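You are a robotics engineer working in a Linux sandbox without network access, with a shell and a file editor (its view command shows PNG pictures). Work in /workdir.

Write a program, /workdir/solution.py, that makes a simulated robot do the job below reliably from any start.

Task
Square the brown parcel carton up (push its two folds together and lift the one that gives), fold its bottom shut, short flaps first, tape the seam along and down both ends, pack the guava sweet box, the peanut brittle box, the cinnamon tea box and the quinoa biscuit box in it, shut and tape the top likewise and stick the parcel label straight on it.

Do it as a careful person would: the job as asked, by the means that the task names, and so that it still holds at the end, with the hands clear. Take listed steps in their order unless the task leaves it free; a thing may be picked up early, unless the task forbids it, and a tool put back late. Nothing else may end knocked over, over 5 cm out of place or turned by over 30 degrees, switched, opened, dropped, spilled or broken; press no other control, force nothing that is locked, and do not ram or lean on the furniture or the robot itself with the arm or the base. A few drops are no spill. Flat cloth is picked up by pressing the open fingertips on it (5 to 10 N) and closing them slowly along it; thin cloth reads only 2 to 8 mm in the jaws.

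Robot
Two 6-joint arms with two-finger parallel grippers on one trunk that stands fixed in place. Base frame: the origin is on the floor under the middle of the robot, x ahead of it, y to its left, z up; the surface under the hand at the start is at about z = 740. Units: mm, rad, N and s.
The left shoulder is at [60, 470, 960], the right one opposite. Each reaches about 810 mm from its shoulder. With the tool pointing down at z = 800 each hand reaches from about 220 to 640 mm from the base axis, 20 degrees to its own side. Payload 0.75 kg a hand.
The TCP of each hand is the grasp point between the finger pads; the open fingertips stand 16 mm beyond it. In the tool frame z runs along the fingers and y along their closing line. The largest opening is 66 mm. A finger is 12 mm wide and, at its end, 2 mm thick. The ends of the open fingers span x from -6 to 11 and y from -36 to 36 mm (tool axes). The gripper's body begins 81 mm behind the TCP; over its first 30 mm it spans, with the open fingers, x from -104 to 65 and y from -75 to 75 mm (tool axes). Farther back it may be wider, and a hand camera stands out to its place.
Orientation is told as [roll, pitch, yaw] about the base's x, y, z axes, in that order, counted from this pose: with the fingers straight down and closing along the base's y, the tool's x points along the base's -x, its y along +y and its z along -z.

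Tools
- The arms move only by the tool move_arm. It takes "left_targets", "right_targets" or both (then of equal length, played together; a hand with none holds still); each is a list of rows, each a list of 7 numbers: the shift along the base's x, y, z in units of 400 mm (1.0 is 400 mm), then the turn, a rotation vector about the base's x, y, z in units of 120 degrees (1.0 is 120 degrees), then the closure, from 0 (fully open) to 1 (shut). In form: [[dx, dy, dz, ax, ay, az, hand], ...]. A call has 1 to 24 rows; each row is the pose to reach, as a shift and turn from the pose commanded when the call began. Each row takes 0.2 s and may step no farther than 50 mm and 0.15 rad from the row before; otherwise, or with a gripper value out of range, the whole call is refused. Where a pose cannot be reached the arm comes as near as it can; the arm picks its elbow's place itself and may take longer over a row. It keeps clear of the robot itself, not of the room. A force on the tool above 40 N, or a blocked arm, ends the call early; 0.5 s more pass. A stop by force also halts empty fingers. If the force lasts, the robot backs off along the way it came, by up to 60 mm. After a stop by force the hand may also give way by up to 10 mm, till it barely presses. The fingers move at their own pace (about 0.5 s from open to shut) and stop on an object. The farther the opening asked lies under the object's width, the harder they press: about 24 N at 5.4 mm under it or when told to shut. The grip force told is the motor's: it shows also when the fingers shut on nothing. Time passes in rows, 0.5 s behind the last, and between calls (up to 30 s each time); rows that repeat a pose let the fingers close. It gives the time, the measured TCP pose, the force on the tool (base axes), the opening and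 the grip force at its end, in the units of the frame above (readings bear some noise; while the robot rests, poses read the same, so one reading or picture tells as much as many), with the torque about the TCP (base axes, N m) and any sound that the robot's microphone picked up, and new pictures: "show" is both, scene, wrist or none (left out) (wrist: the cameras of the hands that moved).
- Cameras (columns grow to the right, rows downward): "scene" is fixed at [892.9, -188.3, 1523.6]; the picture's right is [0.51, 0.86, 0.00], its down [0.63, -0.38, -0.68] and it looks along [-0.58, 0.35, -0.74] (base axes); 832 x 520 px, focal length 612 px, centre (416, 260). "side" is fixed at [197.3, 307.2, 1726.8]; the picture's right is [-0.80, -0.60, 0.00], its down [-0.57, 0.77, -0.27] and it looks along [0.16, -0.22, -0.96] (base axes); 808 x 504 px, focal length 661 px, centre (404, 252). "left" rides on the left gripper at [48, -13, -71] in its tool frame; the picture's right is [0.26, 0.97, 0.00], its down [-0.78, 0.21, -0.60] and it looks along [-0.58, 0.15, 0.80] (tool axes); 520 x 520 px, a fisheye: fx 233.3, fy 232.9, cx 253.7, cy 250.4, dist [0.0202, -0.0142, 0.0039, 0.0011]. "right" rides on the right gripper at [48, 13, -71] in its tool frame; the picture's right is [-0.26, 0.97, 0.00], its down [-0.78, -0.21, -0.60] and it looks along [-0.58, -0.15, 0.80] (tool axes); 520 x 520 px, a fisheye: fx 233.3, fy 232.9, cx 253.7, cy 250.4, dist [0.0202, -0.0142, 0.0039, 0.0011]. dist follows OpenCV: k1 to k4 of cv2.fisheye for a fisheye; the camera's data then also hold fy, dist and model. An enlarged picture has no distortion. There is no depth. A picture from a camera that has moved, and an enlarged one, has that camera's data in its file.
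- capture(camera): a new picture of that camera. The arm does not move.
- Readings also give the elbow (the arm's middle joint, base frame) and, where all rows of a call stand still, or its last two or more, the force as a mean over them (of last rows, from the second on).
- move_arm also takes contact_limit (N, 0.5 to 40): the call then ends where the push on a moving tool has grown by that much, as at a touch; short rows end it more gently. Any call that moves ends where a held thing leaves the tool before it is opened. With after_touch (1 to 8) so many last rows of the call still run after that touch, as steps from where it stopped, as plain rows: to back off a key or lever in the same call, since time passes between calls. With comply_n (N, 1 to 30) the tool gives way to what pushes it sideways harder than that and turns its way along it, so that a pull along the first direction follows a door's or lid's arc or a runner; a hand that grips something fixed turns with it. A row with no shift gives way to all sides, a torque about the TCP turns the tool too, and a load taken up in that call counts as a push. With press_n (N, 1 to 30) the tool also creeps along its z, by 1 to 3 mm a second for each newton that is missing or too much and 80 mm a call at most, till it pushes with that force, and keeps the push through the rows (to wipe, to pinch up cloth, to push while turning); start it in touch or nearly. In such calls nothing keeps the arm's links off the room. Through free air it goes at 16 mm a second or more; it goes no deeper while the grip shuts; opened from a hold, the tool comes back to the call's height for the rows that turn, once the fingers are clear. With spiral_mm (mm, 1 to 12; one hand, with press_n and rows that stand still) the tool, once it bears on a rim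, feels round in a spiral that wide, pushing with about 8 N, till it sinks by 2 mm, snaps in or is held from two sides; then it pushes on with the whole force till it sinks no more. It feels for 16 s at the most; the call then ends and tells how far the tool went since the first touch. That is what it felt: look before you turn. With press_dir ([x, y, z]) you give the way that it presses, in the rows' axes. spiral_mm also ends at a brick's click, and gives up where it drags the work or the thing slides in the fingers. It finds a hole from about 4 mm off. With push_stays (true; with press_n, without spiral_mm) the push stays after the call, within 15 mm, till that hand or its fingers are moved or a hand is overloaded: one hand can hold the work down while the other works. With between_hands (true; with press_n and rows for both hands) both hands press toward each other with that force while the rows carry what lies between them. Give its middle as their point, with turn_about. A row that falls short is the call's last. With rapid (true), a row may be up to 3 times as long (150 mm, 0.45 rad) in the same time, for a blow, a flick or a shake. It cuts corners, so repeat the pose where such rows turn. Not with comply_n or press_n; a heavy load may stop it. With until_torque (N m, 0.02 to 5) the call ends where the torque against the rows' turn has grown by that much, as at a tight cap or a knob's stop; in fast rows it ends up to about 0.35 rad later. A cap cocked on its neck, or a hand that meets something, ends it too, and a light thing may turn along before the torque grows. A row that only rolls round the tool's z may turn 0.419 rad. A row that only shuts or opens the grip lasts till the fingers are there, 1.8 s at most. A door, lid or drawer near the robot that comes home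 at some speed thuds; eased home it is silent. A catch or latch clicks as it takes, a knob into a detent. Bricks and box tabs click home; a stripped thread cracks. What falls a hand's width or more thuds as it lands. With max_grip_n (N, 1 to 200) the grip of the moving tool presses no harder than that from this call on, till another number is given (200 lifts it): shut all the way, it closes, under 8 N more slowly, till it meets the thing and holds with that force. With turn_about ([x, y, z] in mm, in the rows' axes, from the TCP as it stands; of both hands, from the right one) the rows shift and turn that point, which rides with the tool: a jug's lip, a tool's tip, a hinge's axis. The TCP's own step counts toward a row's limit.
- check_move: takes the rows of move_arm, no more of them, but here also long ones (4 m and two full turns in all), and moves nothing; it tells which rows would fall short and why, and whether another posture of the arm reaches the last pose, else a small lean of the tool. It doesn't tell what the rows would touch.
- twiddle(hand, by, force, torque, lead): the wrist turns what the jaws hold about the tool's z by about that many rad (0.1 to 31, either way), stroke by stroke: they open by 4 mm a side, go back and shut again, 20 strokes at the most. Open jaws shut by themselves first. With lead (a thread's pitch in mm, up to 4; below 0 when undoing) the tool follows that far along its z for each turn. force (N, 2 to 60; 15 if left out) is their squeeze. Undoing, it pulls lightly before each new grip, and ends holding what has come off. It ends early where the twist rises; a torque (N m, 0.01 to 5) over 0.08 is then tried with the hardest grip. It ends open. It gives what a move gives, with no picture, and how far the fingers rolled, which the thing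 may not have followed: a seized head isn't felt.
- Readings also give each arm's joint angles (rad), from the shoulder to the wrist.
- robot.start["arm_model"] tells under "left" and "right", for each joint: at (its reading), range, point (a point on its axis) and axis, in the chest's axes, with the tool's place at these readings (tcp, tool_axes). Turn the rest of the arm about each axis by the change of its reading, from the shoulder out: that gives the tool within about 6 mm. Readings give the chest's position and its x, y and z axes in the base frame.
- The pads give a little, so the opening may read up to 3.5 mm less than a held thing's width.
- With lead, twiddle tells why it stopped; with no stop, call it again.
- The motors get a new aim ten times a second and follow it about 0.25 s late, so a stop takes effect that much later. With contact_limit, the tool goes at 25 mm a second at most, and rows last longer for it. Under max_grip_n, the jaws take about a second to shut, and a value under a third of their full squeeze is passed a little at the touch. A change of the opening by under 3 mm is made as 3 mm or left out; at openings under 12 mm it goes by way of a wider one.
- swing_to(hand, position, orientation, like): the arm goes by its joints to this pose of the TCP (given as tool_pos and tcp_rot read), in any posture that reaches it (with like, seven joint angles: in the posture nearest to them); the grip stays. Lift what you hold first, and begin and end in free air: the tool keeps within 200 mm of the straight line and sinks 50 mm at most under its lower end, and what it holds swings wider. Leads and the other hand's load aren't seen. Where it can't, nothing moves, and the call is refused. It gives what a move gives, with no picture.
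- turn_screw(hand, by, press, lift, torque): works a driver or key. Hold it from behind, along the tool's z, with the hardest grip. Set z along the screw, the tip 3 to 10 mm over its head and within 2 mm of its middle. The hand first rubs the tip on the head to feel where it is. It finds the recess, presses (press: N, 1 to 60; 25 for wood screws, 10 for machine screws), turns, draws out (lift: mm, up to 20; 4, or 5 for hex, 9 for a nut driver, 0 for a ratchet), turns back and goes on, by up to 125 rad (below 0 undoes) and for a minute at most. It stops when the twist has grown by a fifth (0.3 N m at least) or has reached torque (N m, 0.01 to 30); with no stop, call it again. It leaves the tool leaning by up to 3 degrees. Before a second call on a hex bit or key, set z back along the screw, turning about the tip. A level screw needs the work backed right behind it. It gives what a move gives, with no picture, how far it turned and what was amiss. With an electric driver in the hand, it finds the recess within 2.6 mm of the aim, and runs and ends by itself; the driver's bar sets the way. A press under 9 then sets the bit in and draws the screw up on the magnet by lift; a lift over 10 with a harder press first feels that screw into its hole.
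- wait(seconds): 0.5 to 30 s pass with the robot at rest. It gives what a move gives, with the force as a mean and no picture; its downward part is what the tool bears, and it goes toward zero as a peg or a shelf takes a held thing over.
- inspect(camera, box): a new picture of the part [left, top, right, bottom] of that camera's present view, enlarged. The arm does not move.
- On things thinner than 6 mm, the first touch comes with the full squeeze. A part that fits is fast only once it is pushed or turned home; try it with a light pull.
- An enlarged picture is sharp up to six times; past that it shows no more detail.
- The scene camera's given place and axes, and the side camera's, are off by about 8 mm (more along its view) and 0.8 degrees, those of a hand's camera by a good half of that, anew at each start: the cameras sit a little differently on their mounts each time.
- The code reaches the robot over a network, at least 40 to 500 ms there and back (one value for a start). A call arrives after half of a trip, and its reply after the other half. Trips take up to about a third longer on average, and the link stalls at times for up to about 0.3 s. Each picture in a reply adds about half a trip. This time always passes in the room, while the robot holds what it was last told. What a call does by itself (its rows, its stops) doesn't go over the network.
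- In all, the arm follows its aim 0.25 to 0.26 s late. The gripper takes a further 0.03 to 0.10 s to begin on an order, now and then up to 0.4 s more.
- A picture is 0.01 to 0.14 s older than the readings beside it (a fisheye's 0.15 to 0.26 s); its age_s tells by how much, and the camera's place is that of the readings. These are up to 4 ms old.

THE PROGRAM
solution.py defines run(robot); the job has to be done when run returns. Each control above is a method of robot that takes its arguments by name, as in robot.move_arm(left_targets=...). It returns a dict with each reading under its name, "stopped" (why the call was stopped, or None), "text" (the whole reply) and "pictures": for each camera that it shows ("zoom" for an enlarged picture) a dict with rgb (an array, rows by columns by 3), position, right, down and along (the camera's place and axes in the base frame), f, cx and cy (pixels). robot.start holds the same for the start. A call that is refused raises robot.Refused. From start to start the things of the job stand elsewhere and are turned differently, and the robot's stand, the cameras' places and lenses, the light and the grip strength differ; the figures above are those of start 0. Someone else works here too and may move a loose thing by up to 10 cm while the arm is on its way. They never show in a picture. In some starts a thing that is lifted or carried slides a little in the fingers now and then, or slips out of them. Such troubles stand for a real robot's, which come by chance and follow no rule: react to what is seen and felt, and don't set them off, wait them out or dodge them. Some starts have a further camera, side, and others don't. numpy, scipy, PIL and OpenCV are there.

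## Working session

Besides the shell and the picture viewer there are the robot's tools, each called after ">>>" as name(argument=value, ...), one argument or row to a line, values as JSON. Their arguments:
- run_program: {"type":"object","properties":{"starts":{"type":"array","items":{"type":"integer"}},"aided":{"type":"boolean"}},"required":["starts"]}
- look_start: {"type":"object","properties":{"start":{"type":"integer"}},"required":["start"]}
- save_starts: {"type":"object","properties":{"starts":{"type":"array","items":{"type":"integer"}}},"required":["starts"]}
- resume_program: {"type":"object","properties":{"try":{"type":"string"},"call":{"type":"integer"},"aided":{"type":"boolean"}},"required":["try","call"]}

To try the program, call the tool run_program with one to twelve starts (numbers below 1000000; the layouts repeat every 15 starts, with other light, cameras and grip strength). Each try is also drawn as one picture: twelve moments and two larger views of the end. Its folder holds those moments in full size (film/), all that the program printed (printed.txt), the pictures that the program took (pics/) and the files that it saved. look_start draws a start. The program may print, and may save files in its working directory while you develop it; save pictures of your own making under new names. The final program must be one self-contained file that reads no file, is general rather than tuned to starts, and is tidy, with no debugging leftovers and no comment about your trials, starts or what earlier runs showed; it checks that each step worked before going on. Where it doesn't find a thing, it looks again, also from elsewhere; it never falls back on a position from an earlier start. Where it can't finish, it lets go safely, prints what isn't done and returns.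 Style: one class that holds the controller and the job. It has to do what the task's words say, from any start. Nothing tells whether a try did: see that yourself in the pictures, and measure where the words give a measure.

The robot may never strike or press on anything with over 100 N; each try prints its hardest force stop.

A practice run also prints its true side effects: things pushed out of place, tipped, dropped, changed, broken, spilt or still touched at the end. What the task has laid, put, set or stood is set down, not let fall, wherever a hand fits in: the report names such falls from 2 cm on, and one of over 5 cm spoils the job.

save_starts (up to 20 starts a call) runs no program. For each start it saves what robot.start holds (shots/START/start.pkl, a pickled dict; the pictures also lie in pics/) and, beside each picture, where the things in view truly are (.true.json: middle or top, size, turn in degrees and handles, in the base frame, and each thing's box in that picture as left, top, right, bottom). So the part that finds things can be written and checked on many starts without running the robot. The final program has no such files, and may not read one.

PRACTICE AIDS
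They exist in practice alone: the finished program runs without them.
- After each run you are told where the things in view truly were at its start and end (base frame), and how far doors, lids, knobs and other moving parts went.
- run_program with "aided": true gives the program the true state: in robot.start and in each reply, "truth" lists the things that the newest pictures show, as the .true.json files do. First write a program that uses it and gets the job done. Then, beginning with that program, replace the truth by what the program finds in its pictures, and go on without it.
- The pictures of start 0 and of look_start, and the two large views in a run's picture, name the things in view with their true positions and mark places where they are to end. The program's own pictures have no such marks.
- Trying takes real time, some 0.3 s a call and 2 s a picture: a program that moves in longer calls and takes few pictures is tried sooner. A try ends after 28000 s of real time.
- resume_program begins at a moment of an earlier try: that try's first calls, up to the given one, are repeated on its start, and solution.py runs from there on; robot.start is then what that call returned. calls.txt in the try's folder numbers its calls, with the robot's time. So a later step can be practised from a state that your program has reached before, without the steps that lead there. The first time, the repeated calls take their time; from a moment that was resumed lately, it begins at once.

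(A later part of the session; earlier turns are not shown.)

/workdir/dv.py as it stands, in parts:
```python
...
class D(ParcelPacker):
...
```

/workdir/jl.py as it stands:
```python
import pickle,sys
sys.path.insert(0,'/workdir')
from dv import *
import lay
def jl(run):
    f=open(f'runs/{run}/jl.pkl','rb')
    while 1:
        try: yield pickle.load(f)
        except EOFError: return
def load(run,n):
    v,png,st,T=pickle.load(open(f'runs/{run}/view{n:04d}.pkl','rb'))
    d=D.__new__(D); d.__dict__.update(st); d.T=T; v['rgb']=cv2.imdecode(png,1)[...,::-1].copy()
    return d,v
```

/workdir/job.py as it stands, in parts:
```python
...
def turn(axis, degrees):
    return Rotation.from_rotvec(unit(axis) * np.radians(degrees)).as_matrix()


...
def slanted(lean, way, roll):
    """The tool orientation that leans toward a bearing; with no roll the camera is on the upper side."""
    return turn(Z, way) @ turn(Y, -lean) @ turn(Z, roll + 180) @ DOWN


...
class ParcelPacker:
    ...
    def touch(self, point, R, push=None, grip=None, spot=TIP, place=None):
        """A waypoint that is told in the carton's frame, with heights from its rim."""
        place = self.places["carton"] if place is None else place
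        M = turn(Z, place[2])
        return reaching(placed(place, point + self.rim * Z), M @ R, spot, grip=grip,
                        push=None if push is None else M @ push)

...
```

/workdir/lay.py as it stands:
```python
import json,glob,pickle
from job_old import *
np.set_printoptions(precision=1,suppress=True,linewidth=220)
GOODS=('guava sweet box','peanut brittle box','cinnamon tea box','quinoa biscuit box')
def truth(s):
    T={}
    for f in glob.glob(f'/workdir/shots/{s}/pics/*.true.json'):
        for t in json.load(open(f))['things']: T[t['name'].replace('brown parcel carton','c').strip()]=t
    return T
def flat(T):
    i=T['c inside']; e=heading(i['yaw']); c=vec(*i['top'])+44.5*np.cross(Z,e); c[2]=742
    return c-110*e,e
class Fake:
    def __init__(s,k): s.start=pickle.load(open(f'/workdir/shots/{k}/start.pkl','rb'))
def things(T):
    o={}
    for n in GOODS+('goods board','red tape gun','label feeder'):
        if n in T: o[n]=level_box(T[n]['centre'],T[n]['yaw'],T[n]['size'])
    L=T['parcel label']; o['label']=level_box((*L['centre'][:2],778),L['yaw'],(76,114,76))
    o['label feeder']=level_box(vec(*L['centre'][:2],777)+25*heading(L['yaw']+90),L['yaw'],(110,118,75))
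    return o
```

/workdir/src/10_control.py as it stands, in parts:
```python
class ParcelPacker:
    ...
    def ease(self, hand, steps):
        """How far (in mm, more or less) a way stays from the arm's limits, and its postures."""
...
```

```bash
cd /workdir && cat > t42.py <<'E'
from jl import *
import glob
for run,n in (('075_start22',258),('075_start29',None),('075_start26',None)):
  f=sorted(glob.glob(f'runs/{run}/find*gu.pkl'))
  for g in f[1::2][:4]:
    st=pickle.load(open(g,'rb'))[4]; d=D.__new__(D); d.__dict__.update(st)
    def path(form):
        return [d.touch(vec(0,-58,2) + turn(Z,form[0])@vec(0, back, up), slanted(form[1]+lean, 90+form[0], 0), -force * Z, grip)
                for back, up, lean, force, grip in ((-20, 95, -8, 0, 0.05), (-10, 54, -6, 0, 0.05), (-8, 35, -4, 2, 0.05),(-4, 18, -2, 4, 0.2), (0, 0, 0, 18, 0.3))]
    print(run,d.places['carton'],d.rim,{f:round(max(-99,d.ease('right',path(f))[0])) for f in product((0,8,16,-8,-16,-25),(66,))})
E
python3 t42.py; grep -E "TROUBLE" runs/075_start29/log.txt | head -3 | cut -c1-150
```

```text
075_start22 [420.8 271.   -9.1] 177.0 {(0, 66): 5, (8, 66): -99, (16, 66): -99, (-8, 66): 14, (-16, 66): 1, (-25, 66): 16}
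075_start22 [424.  269.5  -8.4] 177.0 {(0, 66): -99, (8, 66): -99, (16, 66): -99, (-8, 66): 12, (-16, 66): 8, (-25, 66): 17}
075_start22 [423.2 267.5  -7.8] 177.0 {(0, 66): 3, (8, 66): -99, (16, 66): -99, (-8, 66): 14, (-16, 66): 12, (-25, 66): 15}
075_start22 [429.5 330.  -11.5] 103.0 {(0, 66): -99, (8, 66): -99, (16, 66): -99, (-8, 66): -99, (-16, 66): -99, (-25, 66): -99}
075_start29 [423.8 261.8  -8.8] 177.0 {(0, 66): 13, (8, 66): -99, (16, 66): -99, (-8, 66): 22, (-16, 66): 5, (-25, 66): 14}
075_start29 [418.2 266.8  -5.4] 177.0 {(0, 66): 5, (8, 66): -99, (16, 66): -99, (-8, 66): 16, (-16, 66): 15, (-25, 66): 6}
075_start29 [415.2 271.   -2.8] 177.0 {(0, 66): -99, (8, 66): -99, (16, 66): -99, (-8, 66): 10, (-16, 66): 18, (-25, 66): -99}
075_start29 [415.5 270.5  -3.4] 177.0 {(0, 66): -99, (8, 66): -99, (16, 66): -99, (-8, 66): 11, (-16, 66): 19, (-25, 66): -99}
075_start26 [416.5 266.5  -8.1] 177.0 {(0, 66): 13, (8, 66): -99, (16, 66): -99, (-8, 66): 22, (-16, 66): 4, (-25, 66): 14}
075_start26 [431.  328.  -11.5] 103.0 {(0, 66): -99, (8, 66): -99, (16, 66): -99, (-8, 66): -99, (-16, 66): -99, (-25, 66): -99}
075_start26 [413.2 260.2 -12. ] 103.0 {(0, 66): 23, (8, 66): 15, (16, 66): -99, (-8, 66): 6, (-16, 66): -10, (-25, 66): 19}
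 306 TROUBLE the right hand cannot reach [ 411.  178. 1020.] [('tape', 1337), ('tape_left', 1353), ('travel', 655)]
 334 TROUBLE the right hand cannot reach [ 410.  178. 1020.] [('tape', 1337), ('tape_left', 1353), ('travel', 655)]
 362 TROUBLE the right hand cannot reach [ 410.  178. 1020.] [('tape', 1337), ('tape_left', 1353), ('travel', 655)]
```

```bash
cd /workdir && grep -h "hold" runs/075_start*/log.txt | sed 's/  */ /g; s/\[ /[/g' | awk '{printf "%s; ", $0; if(NR%3==0) print ""}' | sed 's/hold//g; s/handle/h/g; s/centre/c/g' | cut -c1-230 | head -40; cat t31.py; python3 - <<'E'
from jl import *
ims=[]
for run,n in (('075_start17',197),('075_start17',203),('075_start16',221),('075_start22',205)):
    import glob
    ns=[int(l.split()[0]) for l in open(f'runs/{run}/log.txt') if ' hold ' in l]
    n=min(ns,key=lambda k:abs(k-n)); d,v=load(run,n); ims.append(v['rgb'][...,::-1]); print(run,n)
cv2.imwrite('v/m.png',np.vstack([np.hstack(ims[:2]),np.hstack(ims[2:])]))
E
```

```text
 224  [-1.8 0.9 54. -0.5] 6483 h [-7.6 -0.8 4.1] c [-0.6 0. 3. ];  230  [-1.8 0.6 54. -0.9] 6444 h [-7.2 -0.3 2.8] c [-0.9 0.3 3. ];  244  [0.2 -0.1 54. -2. ] 6466 h [-6.9 -0.6 2.9] c [-0.3 1.2 2.9]; 
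 283  [1.5 2.4 58.2 -1. ] 5682 h [-3.5 -0.4 -0.5] c [3.5 1. 0.6];  289  [1. 2.4 58.2 -1.4] 5615 h [-3.7 -0.8 -0.9] c [2.5 1.6 0.3];  303  [4. 1.4 58.2 -1.9] 5790 h [-3. -0.5 -1.2] c [3.7 1.2 0.7]; 
 221  [-0.8 -2.5 48.5 -1.2] 8457 h [-4.5 -2. 0.5] c [2.6 0.3 1.5];  227  [-0.8 -2.6 48.5 -1. ] 8279 h [-3. -0.8 -1.2] c [3.8 1. 0.8];  241  [-0.2 -2.5 47.8 -2.4] 8622 h [-4. 1.3 0.5] c [2.5 3.7 1.1]; 
 281  [2.2 -1.9 46.1 -0.6] 9852 h [-4.8 -1.4 0.4] c [1.8 0. 1.4];  287  [2.5 -1.9 46.2 -0.6] 9565 h [-3. -0.6 -0.7] c [4. 1. 1.3];  301  [2.5 -1.9 46.2 -2.4] 9844 h [-4.7 1.9 0.7] c [2. 3.5 1.4]; 
 341  [5. -5. 47.4 -0.6] 9683 h [-2.1 -1.5 -3.1] c [4.6 0.3 0.1];  347  [5.2 -5. 47. -0.6] 9463 h [-0.5 -1.3 -4.1] c [5.6 0.6 -0.3];  361  [5.8 -5. 46.5 -2.6] 9942 h [-1.2 1.2 -2.9] c [5.3 3.9 -0.7]; 
 401  [5. -4. 48. -1.] 9440 h [-1.7 -1.9 -3.2] c [4.7 0.2 0.4];  407  [5. -4.5 47.9 -1. ] 9152 h [-0.9 -1. -5. ] c [5.4 1.2 -0.3];  421  [6. -4.8 47.6 -2.8] 9474 h [-1.5 1.6 -3.1] c [5.3 3.3 -0.8]; 
 464  [2.2 -6. 47.5 -0.5] 8829 h [-0.9 -1.8 -3.9] c [5.9 -0.4 -0. ];  470  [2.2 -6. 47.5 -0.5] 8571 h [-0.9 -1.3 -5.4] c [6. 0.9 -1.6];  484  [2.5 -6. 47.5 -3. ] 8924 h [-1.2 1.4 -3.9] c [5.4 4. -0.9]; 
 199  [-1.5 -4. 51.9 0.9] 6317 h [-8.1 -0.7 -9.3] c [-2.1 -0.7 5.8];  205  [1.2 -4. 49.6 0.4] 6448 h [-4.6 -0.2 -7.8] c [2.4 0.7 3.3];  219  [-1.8 -2.6 47.9 -1.6] 6046 h [-4.2 0.6 -3.1] c [1.8 1.6 2.1]; 
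 260  [3. -3.5 48.8 0.2] 7142 h [-4.5 -1.3 -7.5] c [1.1 -0.3 3.3];  266  [3.8 -3.5 48.6 -0.4] 7096 h [-3.3 -0.5 -7.7] c [3.4 0.7 3.3];  280  [5.8 -3. 45.9 -1.5] 7444 h [-2.9 0.4 -4.5] c [4.2 1.8 0.7]; 
 321  [-1. -4. 51.5 0.5] 6459 h [-7.1 -0.2 -8.7] c [-1.7 -0.8 5.2];  327  [2. -4. 50. -0.5] 6564 h [-4. -0.1 -8.6] c [2.5 0.5 3.7];  341  [-2. -4. 49.9 -1.2] 5904 h [-3.3 0.5 -5.2] c [3.3 2. 1.2]; 
 382  [4.2 -4. 48.6 0. ] 7147 h [-2.8 -1.5 -6.8] c [3.3 -0.9 1.9];  388  [4.2 -3. 46. -0.6] 7201 h [-2.1 -1.4 -4.2] c [3.8 0.7 0.6];  402  [5.5 -3. 45.9 -2. ] 7495 h [-2.8 0.1 -2.9] c [3.9 1.4 -0.1]; 
 199  [-1.8 0. 54. -0.2] 6807 h [-8.4 -0.9 1.2] c [-1.9 0.7 2.5];  205  [-7.8 -0.8 54.2 -1.8] 5728 h [-7.7 0.6 -0.4] c [-0.2 1.9 1.7];  219  [-6.8 -0.8 54.2 -2.1] 5731 h [-6.5 -0.6 0. ] c [0.3 0.3 0.4]; 
 258  [3.5 -3.4 48.9 -1.1] 8519 h [-2.6 -1.8 -4.5] c [3.8 0.9 -1.1];  286  [-3. 0.5 55. -1. ] 5914 h [-8.1 -1. 2.8] c [-1.2 0.7 2.7];  292  [-4. 0.5 55.5 -1. ] 5994 h [-8.5 0.4 1.7] c [-1.5 2.6 2.7]; 
 306  [-2. -2. 55.5 -2. ] 6141 h [-6.3 -1. -0.9] c [0.5 0.2 1.1];  652  [5. -4.9 49. -1. ] 8704 h [-3. -1. -4.7] c [3.9 1.2 -0.9];  658  [5. -4.1 49. -1.5] 8494 h [-2.7 -0.1 -5.5] c [3.4 3.1 -0.5]; 
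 672  [6.5 -4.6 48.8 -1.4] 8755 h [-2.7 -1.2 -4.9] c [4.1 0.1 -2.3];  198  [-1.5 -0.4 55.5 -0.6] 6556 h [-7.1 -1.9 -0.9] c [-1.3 -0.5 0.4];  204  [-1. -0.5 55.2 -0.6] 6433 h [-6.9 -0.7 0.4] c [-0. 1.2 1. ]; 
 218  [-1.2 -0.5 55.4 -1.1] 6270 h [-5.8 -0.8 -0.3] c [0.9 0.7 0.9];  259  [-1. 0.2 55.5 -0.5] 6588 h [-7.9 -1.9 -1.3] c [-0.7 -0.4 -0.1];  265  [-0.2 -0.6 55.5 -0.6] 6523 h [-6.7 -0.5 -0.3] c [-0.2 0.8 0.6]; 
 279  [-0.8 -0.6 56. -3.1] 6268 h [-6.5 0.7 -1.3] c [-0.2 0.1 1.1];  318  [-1.5 0. 55.5 -0.6] 6454 h [-6.8 -2.1 -1.1] c [-0.6 0. -0.4];  324  [-3. 0.2 55.5 -0.5] 6343 h [-7.8 -0.6 0.6] c [-1.4 0.4 1.1]; 
 338  [-2. 0. 55.5 -3.2] 6113 h [-6.9 0.4 -0.2] c [0.2 0.6 0.7];  378  [-4.2 0. 56. -0.6] 5989 h [-7. -1.1 -2.2] c [-0.4 -0.3 -0.7];  384  [-4.2 -0.1 56. -0.9] 5920 h [-6.8 -0.7 -0.9] c [-0.2 0.9 0.3]; 
 398  [-3.8 -0.1 56. -1.8] 5820 h [-6.9 0.4 -0.4] c [0.1 0.5 0.6];  732  [-1. -2. 56. -0.5] 6343 h [-5.4 -2. -2.8] c [0.6 -0.5 -0.7];  738  [-1.5 -2. 55.8 -0.6] 6244 h [-5.7 -0.9 -2.1] c [1.2 1.1 -0.3]; 
 752  [-3.5 -2. 55.6 -1. ] 5729 h [-5.4 -0.6 -0.9] c [1.3 0.6 0.1];  197  [6.5 0. 51.1 0.1] 8009 h [-3.3 -2.1 -1.1] c [3.7 -0.2 0.8];  203  [6.5 0. 51.4 0. ] 7962 h [-2. -0.8 -1.1] c [4.5 1. 1. ]; 
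 217  [4.5 2. 51.4 -1.1] 7706 h [-6.5 -0.8 2.3] c [0.1 0.9 2.3];  560  [3.2 -0.4 51. 0.1] 7664 h [-4.2 -1.7 -0.4] c [2. 0.6 1. ];  566  [4.2 -0.1 51. -0.1] 7587 h [-2.2 -0.6 -0.8] c [4.5 1. 1.1]; 
 580  [3.5 0. 51.4 -1.2] 7505 h [-5. -0.6 0.7] c [1.8 0.6 0.7];  200  [-0.2 -0.6 48.2 -0.4] 8688 h [-5.6 -1.2 -2.1] c [0.8 0.5 -0.2];  206  [-0.5 -0.8 48.2 -0.4] 8655 h [-5.6 0.1 -0.3] c [0.9 0.7 1.4]; 
 220  [0. -0.8 48.1 -1.4] 8681 h [-5.8 0.7 -2. ] c [1.2 1. -0.4];  543  [3. -3.5 49. -0.5] 8615 h [-2.4 -0.9 -5.8] c [3.8 0.9 -1.5];  549  [3. -3.1 48. -0.6] 8550 h [-2.1 -0.6 -4.5] c [4.4 0.9 -1.2]; 
 563  [2. -1.5 47.5 -0.6] 8125 h [-4.9 0.5 -2.9] c [2.1 0.8 0.3];  198  [-3. 0.9 56.2 0.1] 6507 h [-7.9 0.6 2.9] c [-1.1 2. 3.4];  204  [-3. 0.8 56.1 -0.1] 6464 h [-7.8 1.3 1.1] c [-0.7 1.6 1.9]; 
 218  [-1.5 0.2 55.9 -1.4] 6598 h [-6.4 2. 2.9] c [0.6 2.1 3.9];  259  [-1. 1.2 57.2 -0.1] 6472 h [-6.9 0.1 1.6] c [-0.2 1.2 3.1];  265  [-0.8 0.5 57.2 -0.2] 6401 h [-6.8 0.8 -0.2] c [0.7 1.6 1.8]; 
 279  [0.8 0. 57.2 -1.8] 6589 h [-5.4 2.3 1.6] c [1.6 2.4 3.3];  616  [0. 2. 57.2 0. ] 6550 h [-7.7 0.9 1.5] c [-0.3 1.3 2.5];  622  [0.8 1.4 57.2 -0.5] 6462 h [-6.6 0.8 -0.9] c [0.2 2.1 1.7]; 
 636  [3.2 0.1 57.1 -0.4] 6613 h [-3.4 2. 0.6] c [3.7 1.5 1.4];  184  [2. 0.2 56. -1. ] 7251 h [-5.9 -1.2 1. ] c [1. 1. 2.5];  190  [2.5 0.1 56.1 -1.1] 7324 h [-4. -0.7 -0.1] c [2.4 2.1 1.3]; 
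 204  [1.2 0.1 56.1 -1.5] 7332 h [-5.8 -0.4 0.3] c [0.9 1.1 2. ];  245  [-3.8 3.2 55.4 -0.8] 6903 h [-9.8 -1.5 4.4] c [-3.2 0.8 4.2];  251  [-3. 2.4 55.4 -0.4] 7042 h [-7.6 0.2 2.7] c [-0.9 1.8 3.6]; 
 265  [-3.5 2.4 55.4 -1.4] 6915 h [-7.8 -0.2 3.1] c [-1. 0.8 3.1];  306  [0.5 0.8 56.2 -0.5] 7104 h [-7. -1.3 0.7] c [0.4 0.5 2.6];  334  [-2.2 1.1 55.8 -0.6] 6928 h [-7.5 -1.8 2. ] c [-1. 0.7 3.5]; 
 362  [0.5 0.5 56.2 -0.8] 7084 h [-6.3 -1.6 0.5] c [0.2 0.7 2.2];  391  [-2.5 3. 55. -0.4] 7001 h [-8.8 -1.6 5. ] c [-2.2 0.2 4. ];  420  [-1.5 1. 56. -0.6] 6960 h [-6.8 -1.2 2. ] c [-0.2 0.9 2.3]; 
 449  [1. -0.1 57. -1. ] 6999 h [-5.4 -1.9 -0.4] c [1.8 1. 2.4];  479  [-1. 0. 56. -0.5] 6955 h [-7.3 -1.1 1.3] c [0.2 0.3 2.2]; 
import pickle,cv2,numpy as np,sys
ims=[]
for f in sys.argv[1:]:
    v=pickle.load(open(f,'rb')); ims.append(cv2.imdecode(v[1],1))
n=min(3,len(ims))
while len(ims)%n: ims.append(0*ims[0])
cv2.imwrite('v/m.png',np.vstack([np.hstack(ims[i:i+n]) for i in range(0,len(ims),n)]))
075_start17 199
075_start17 205
075_start16 221
075_start22 205
```

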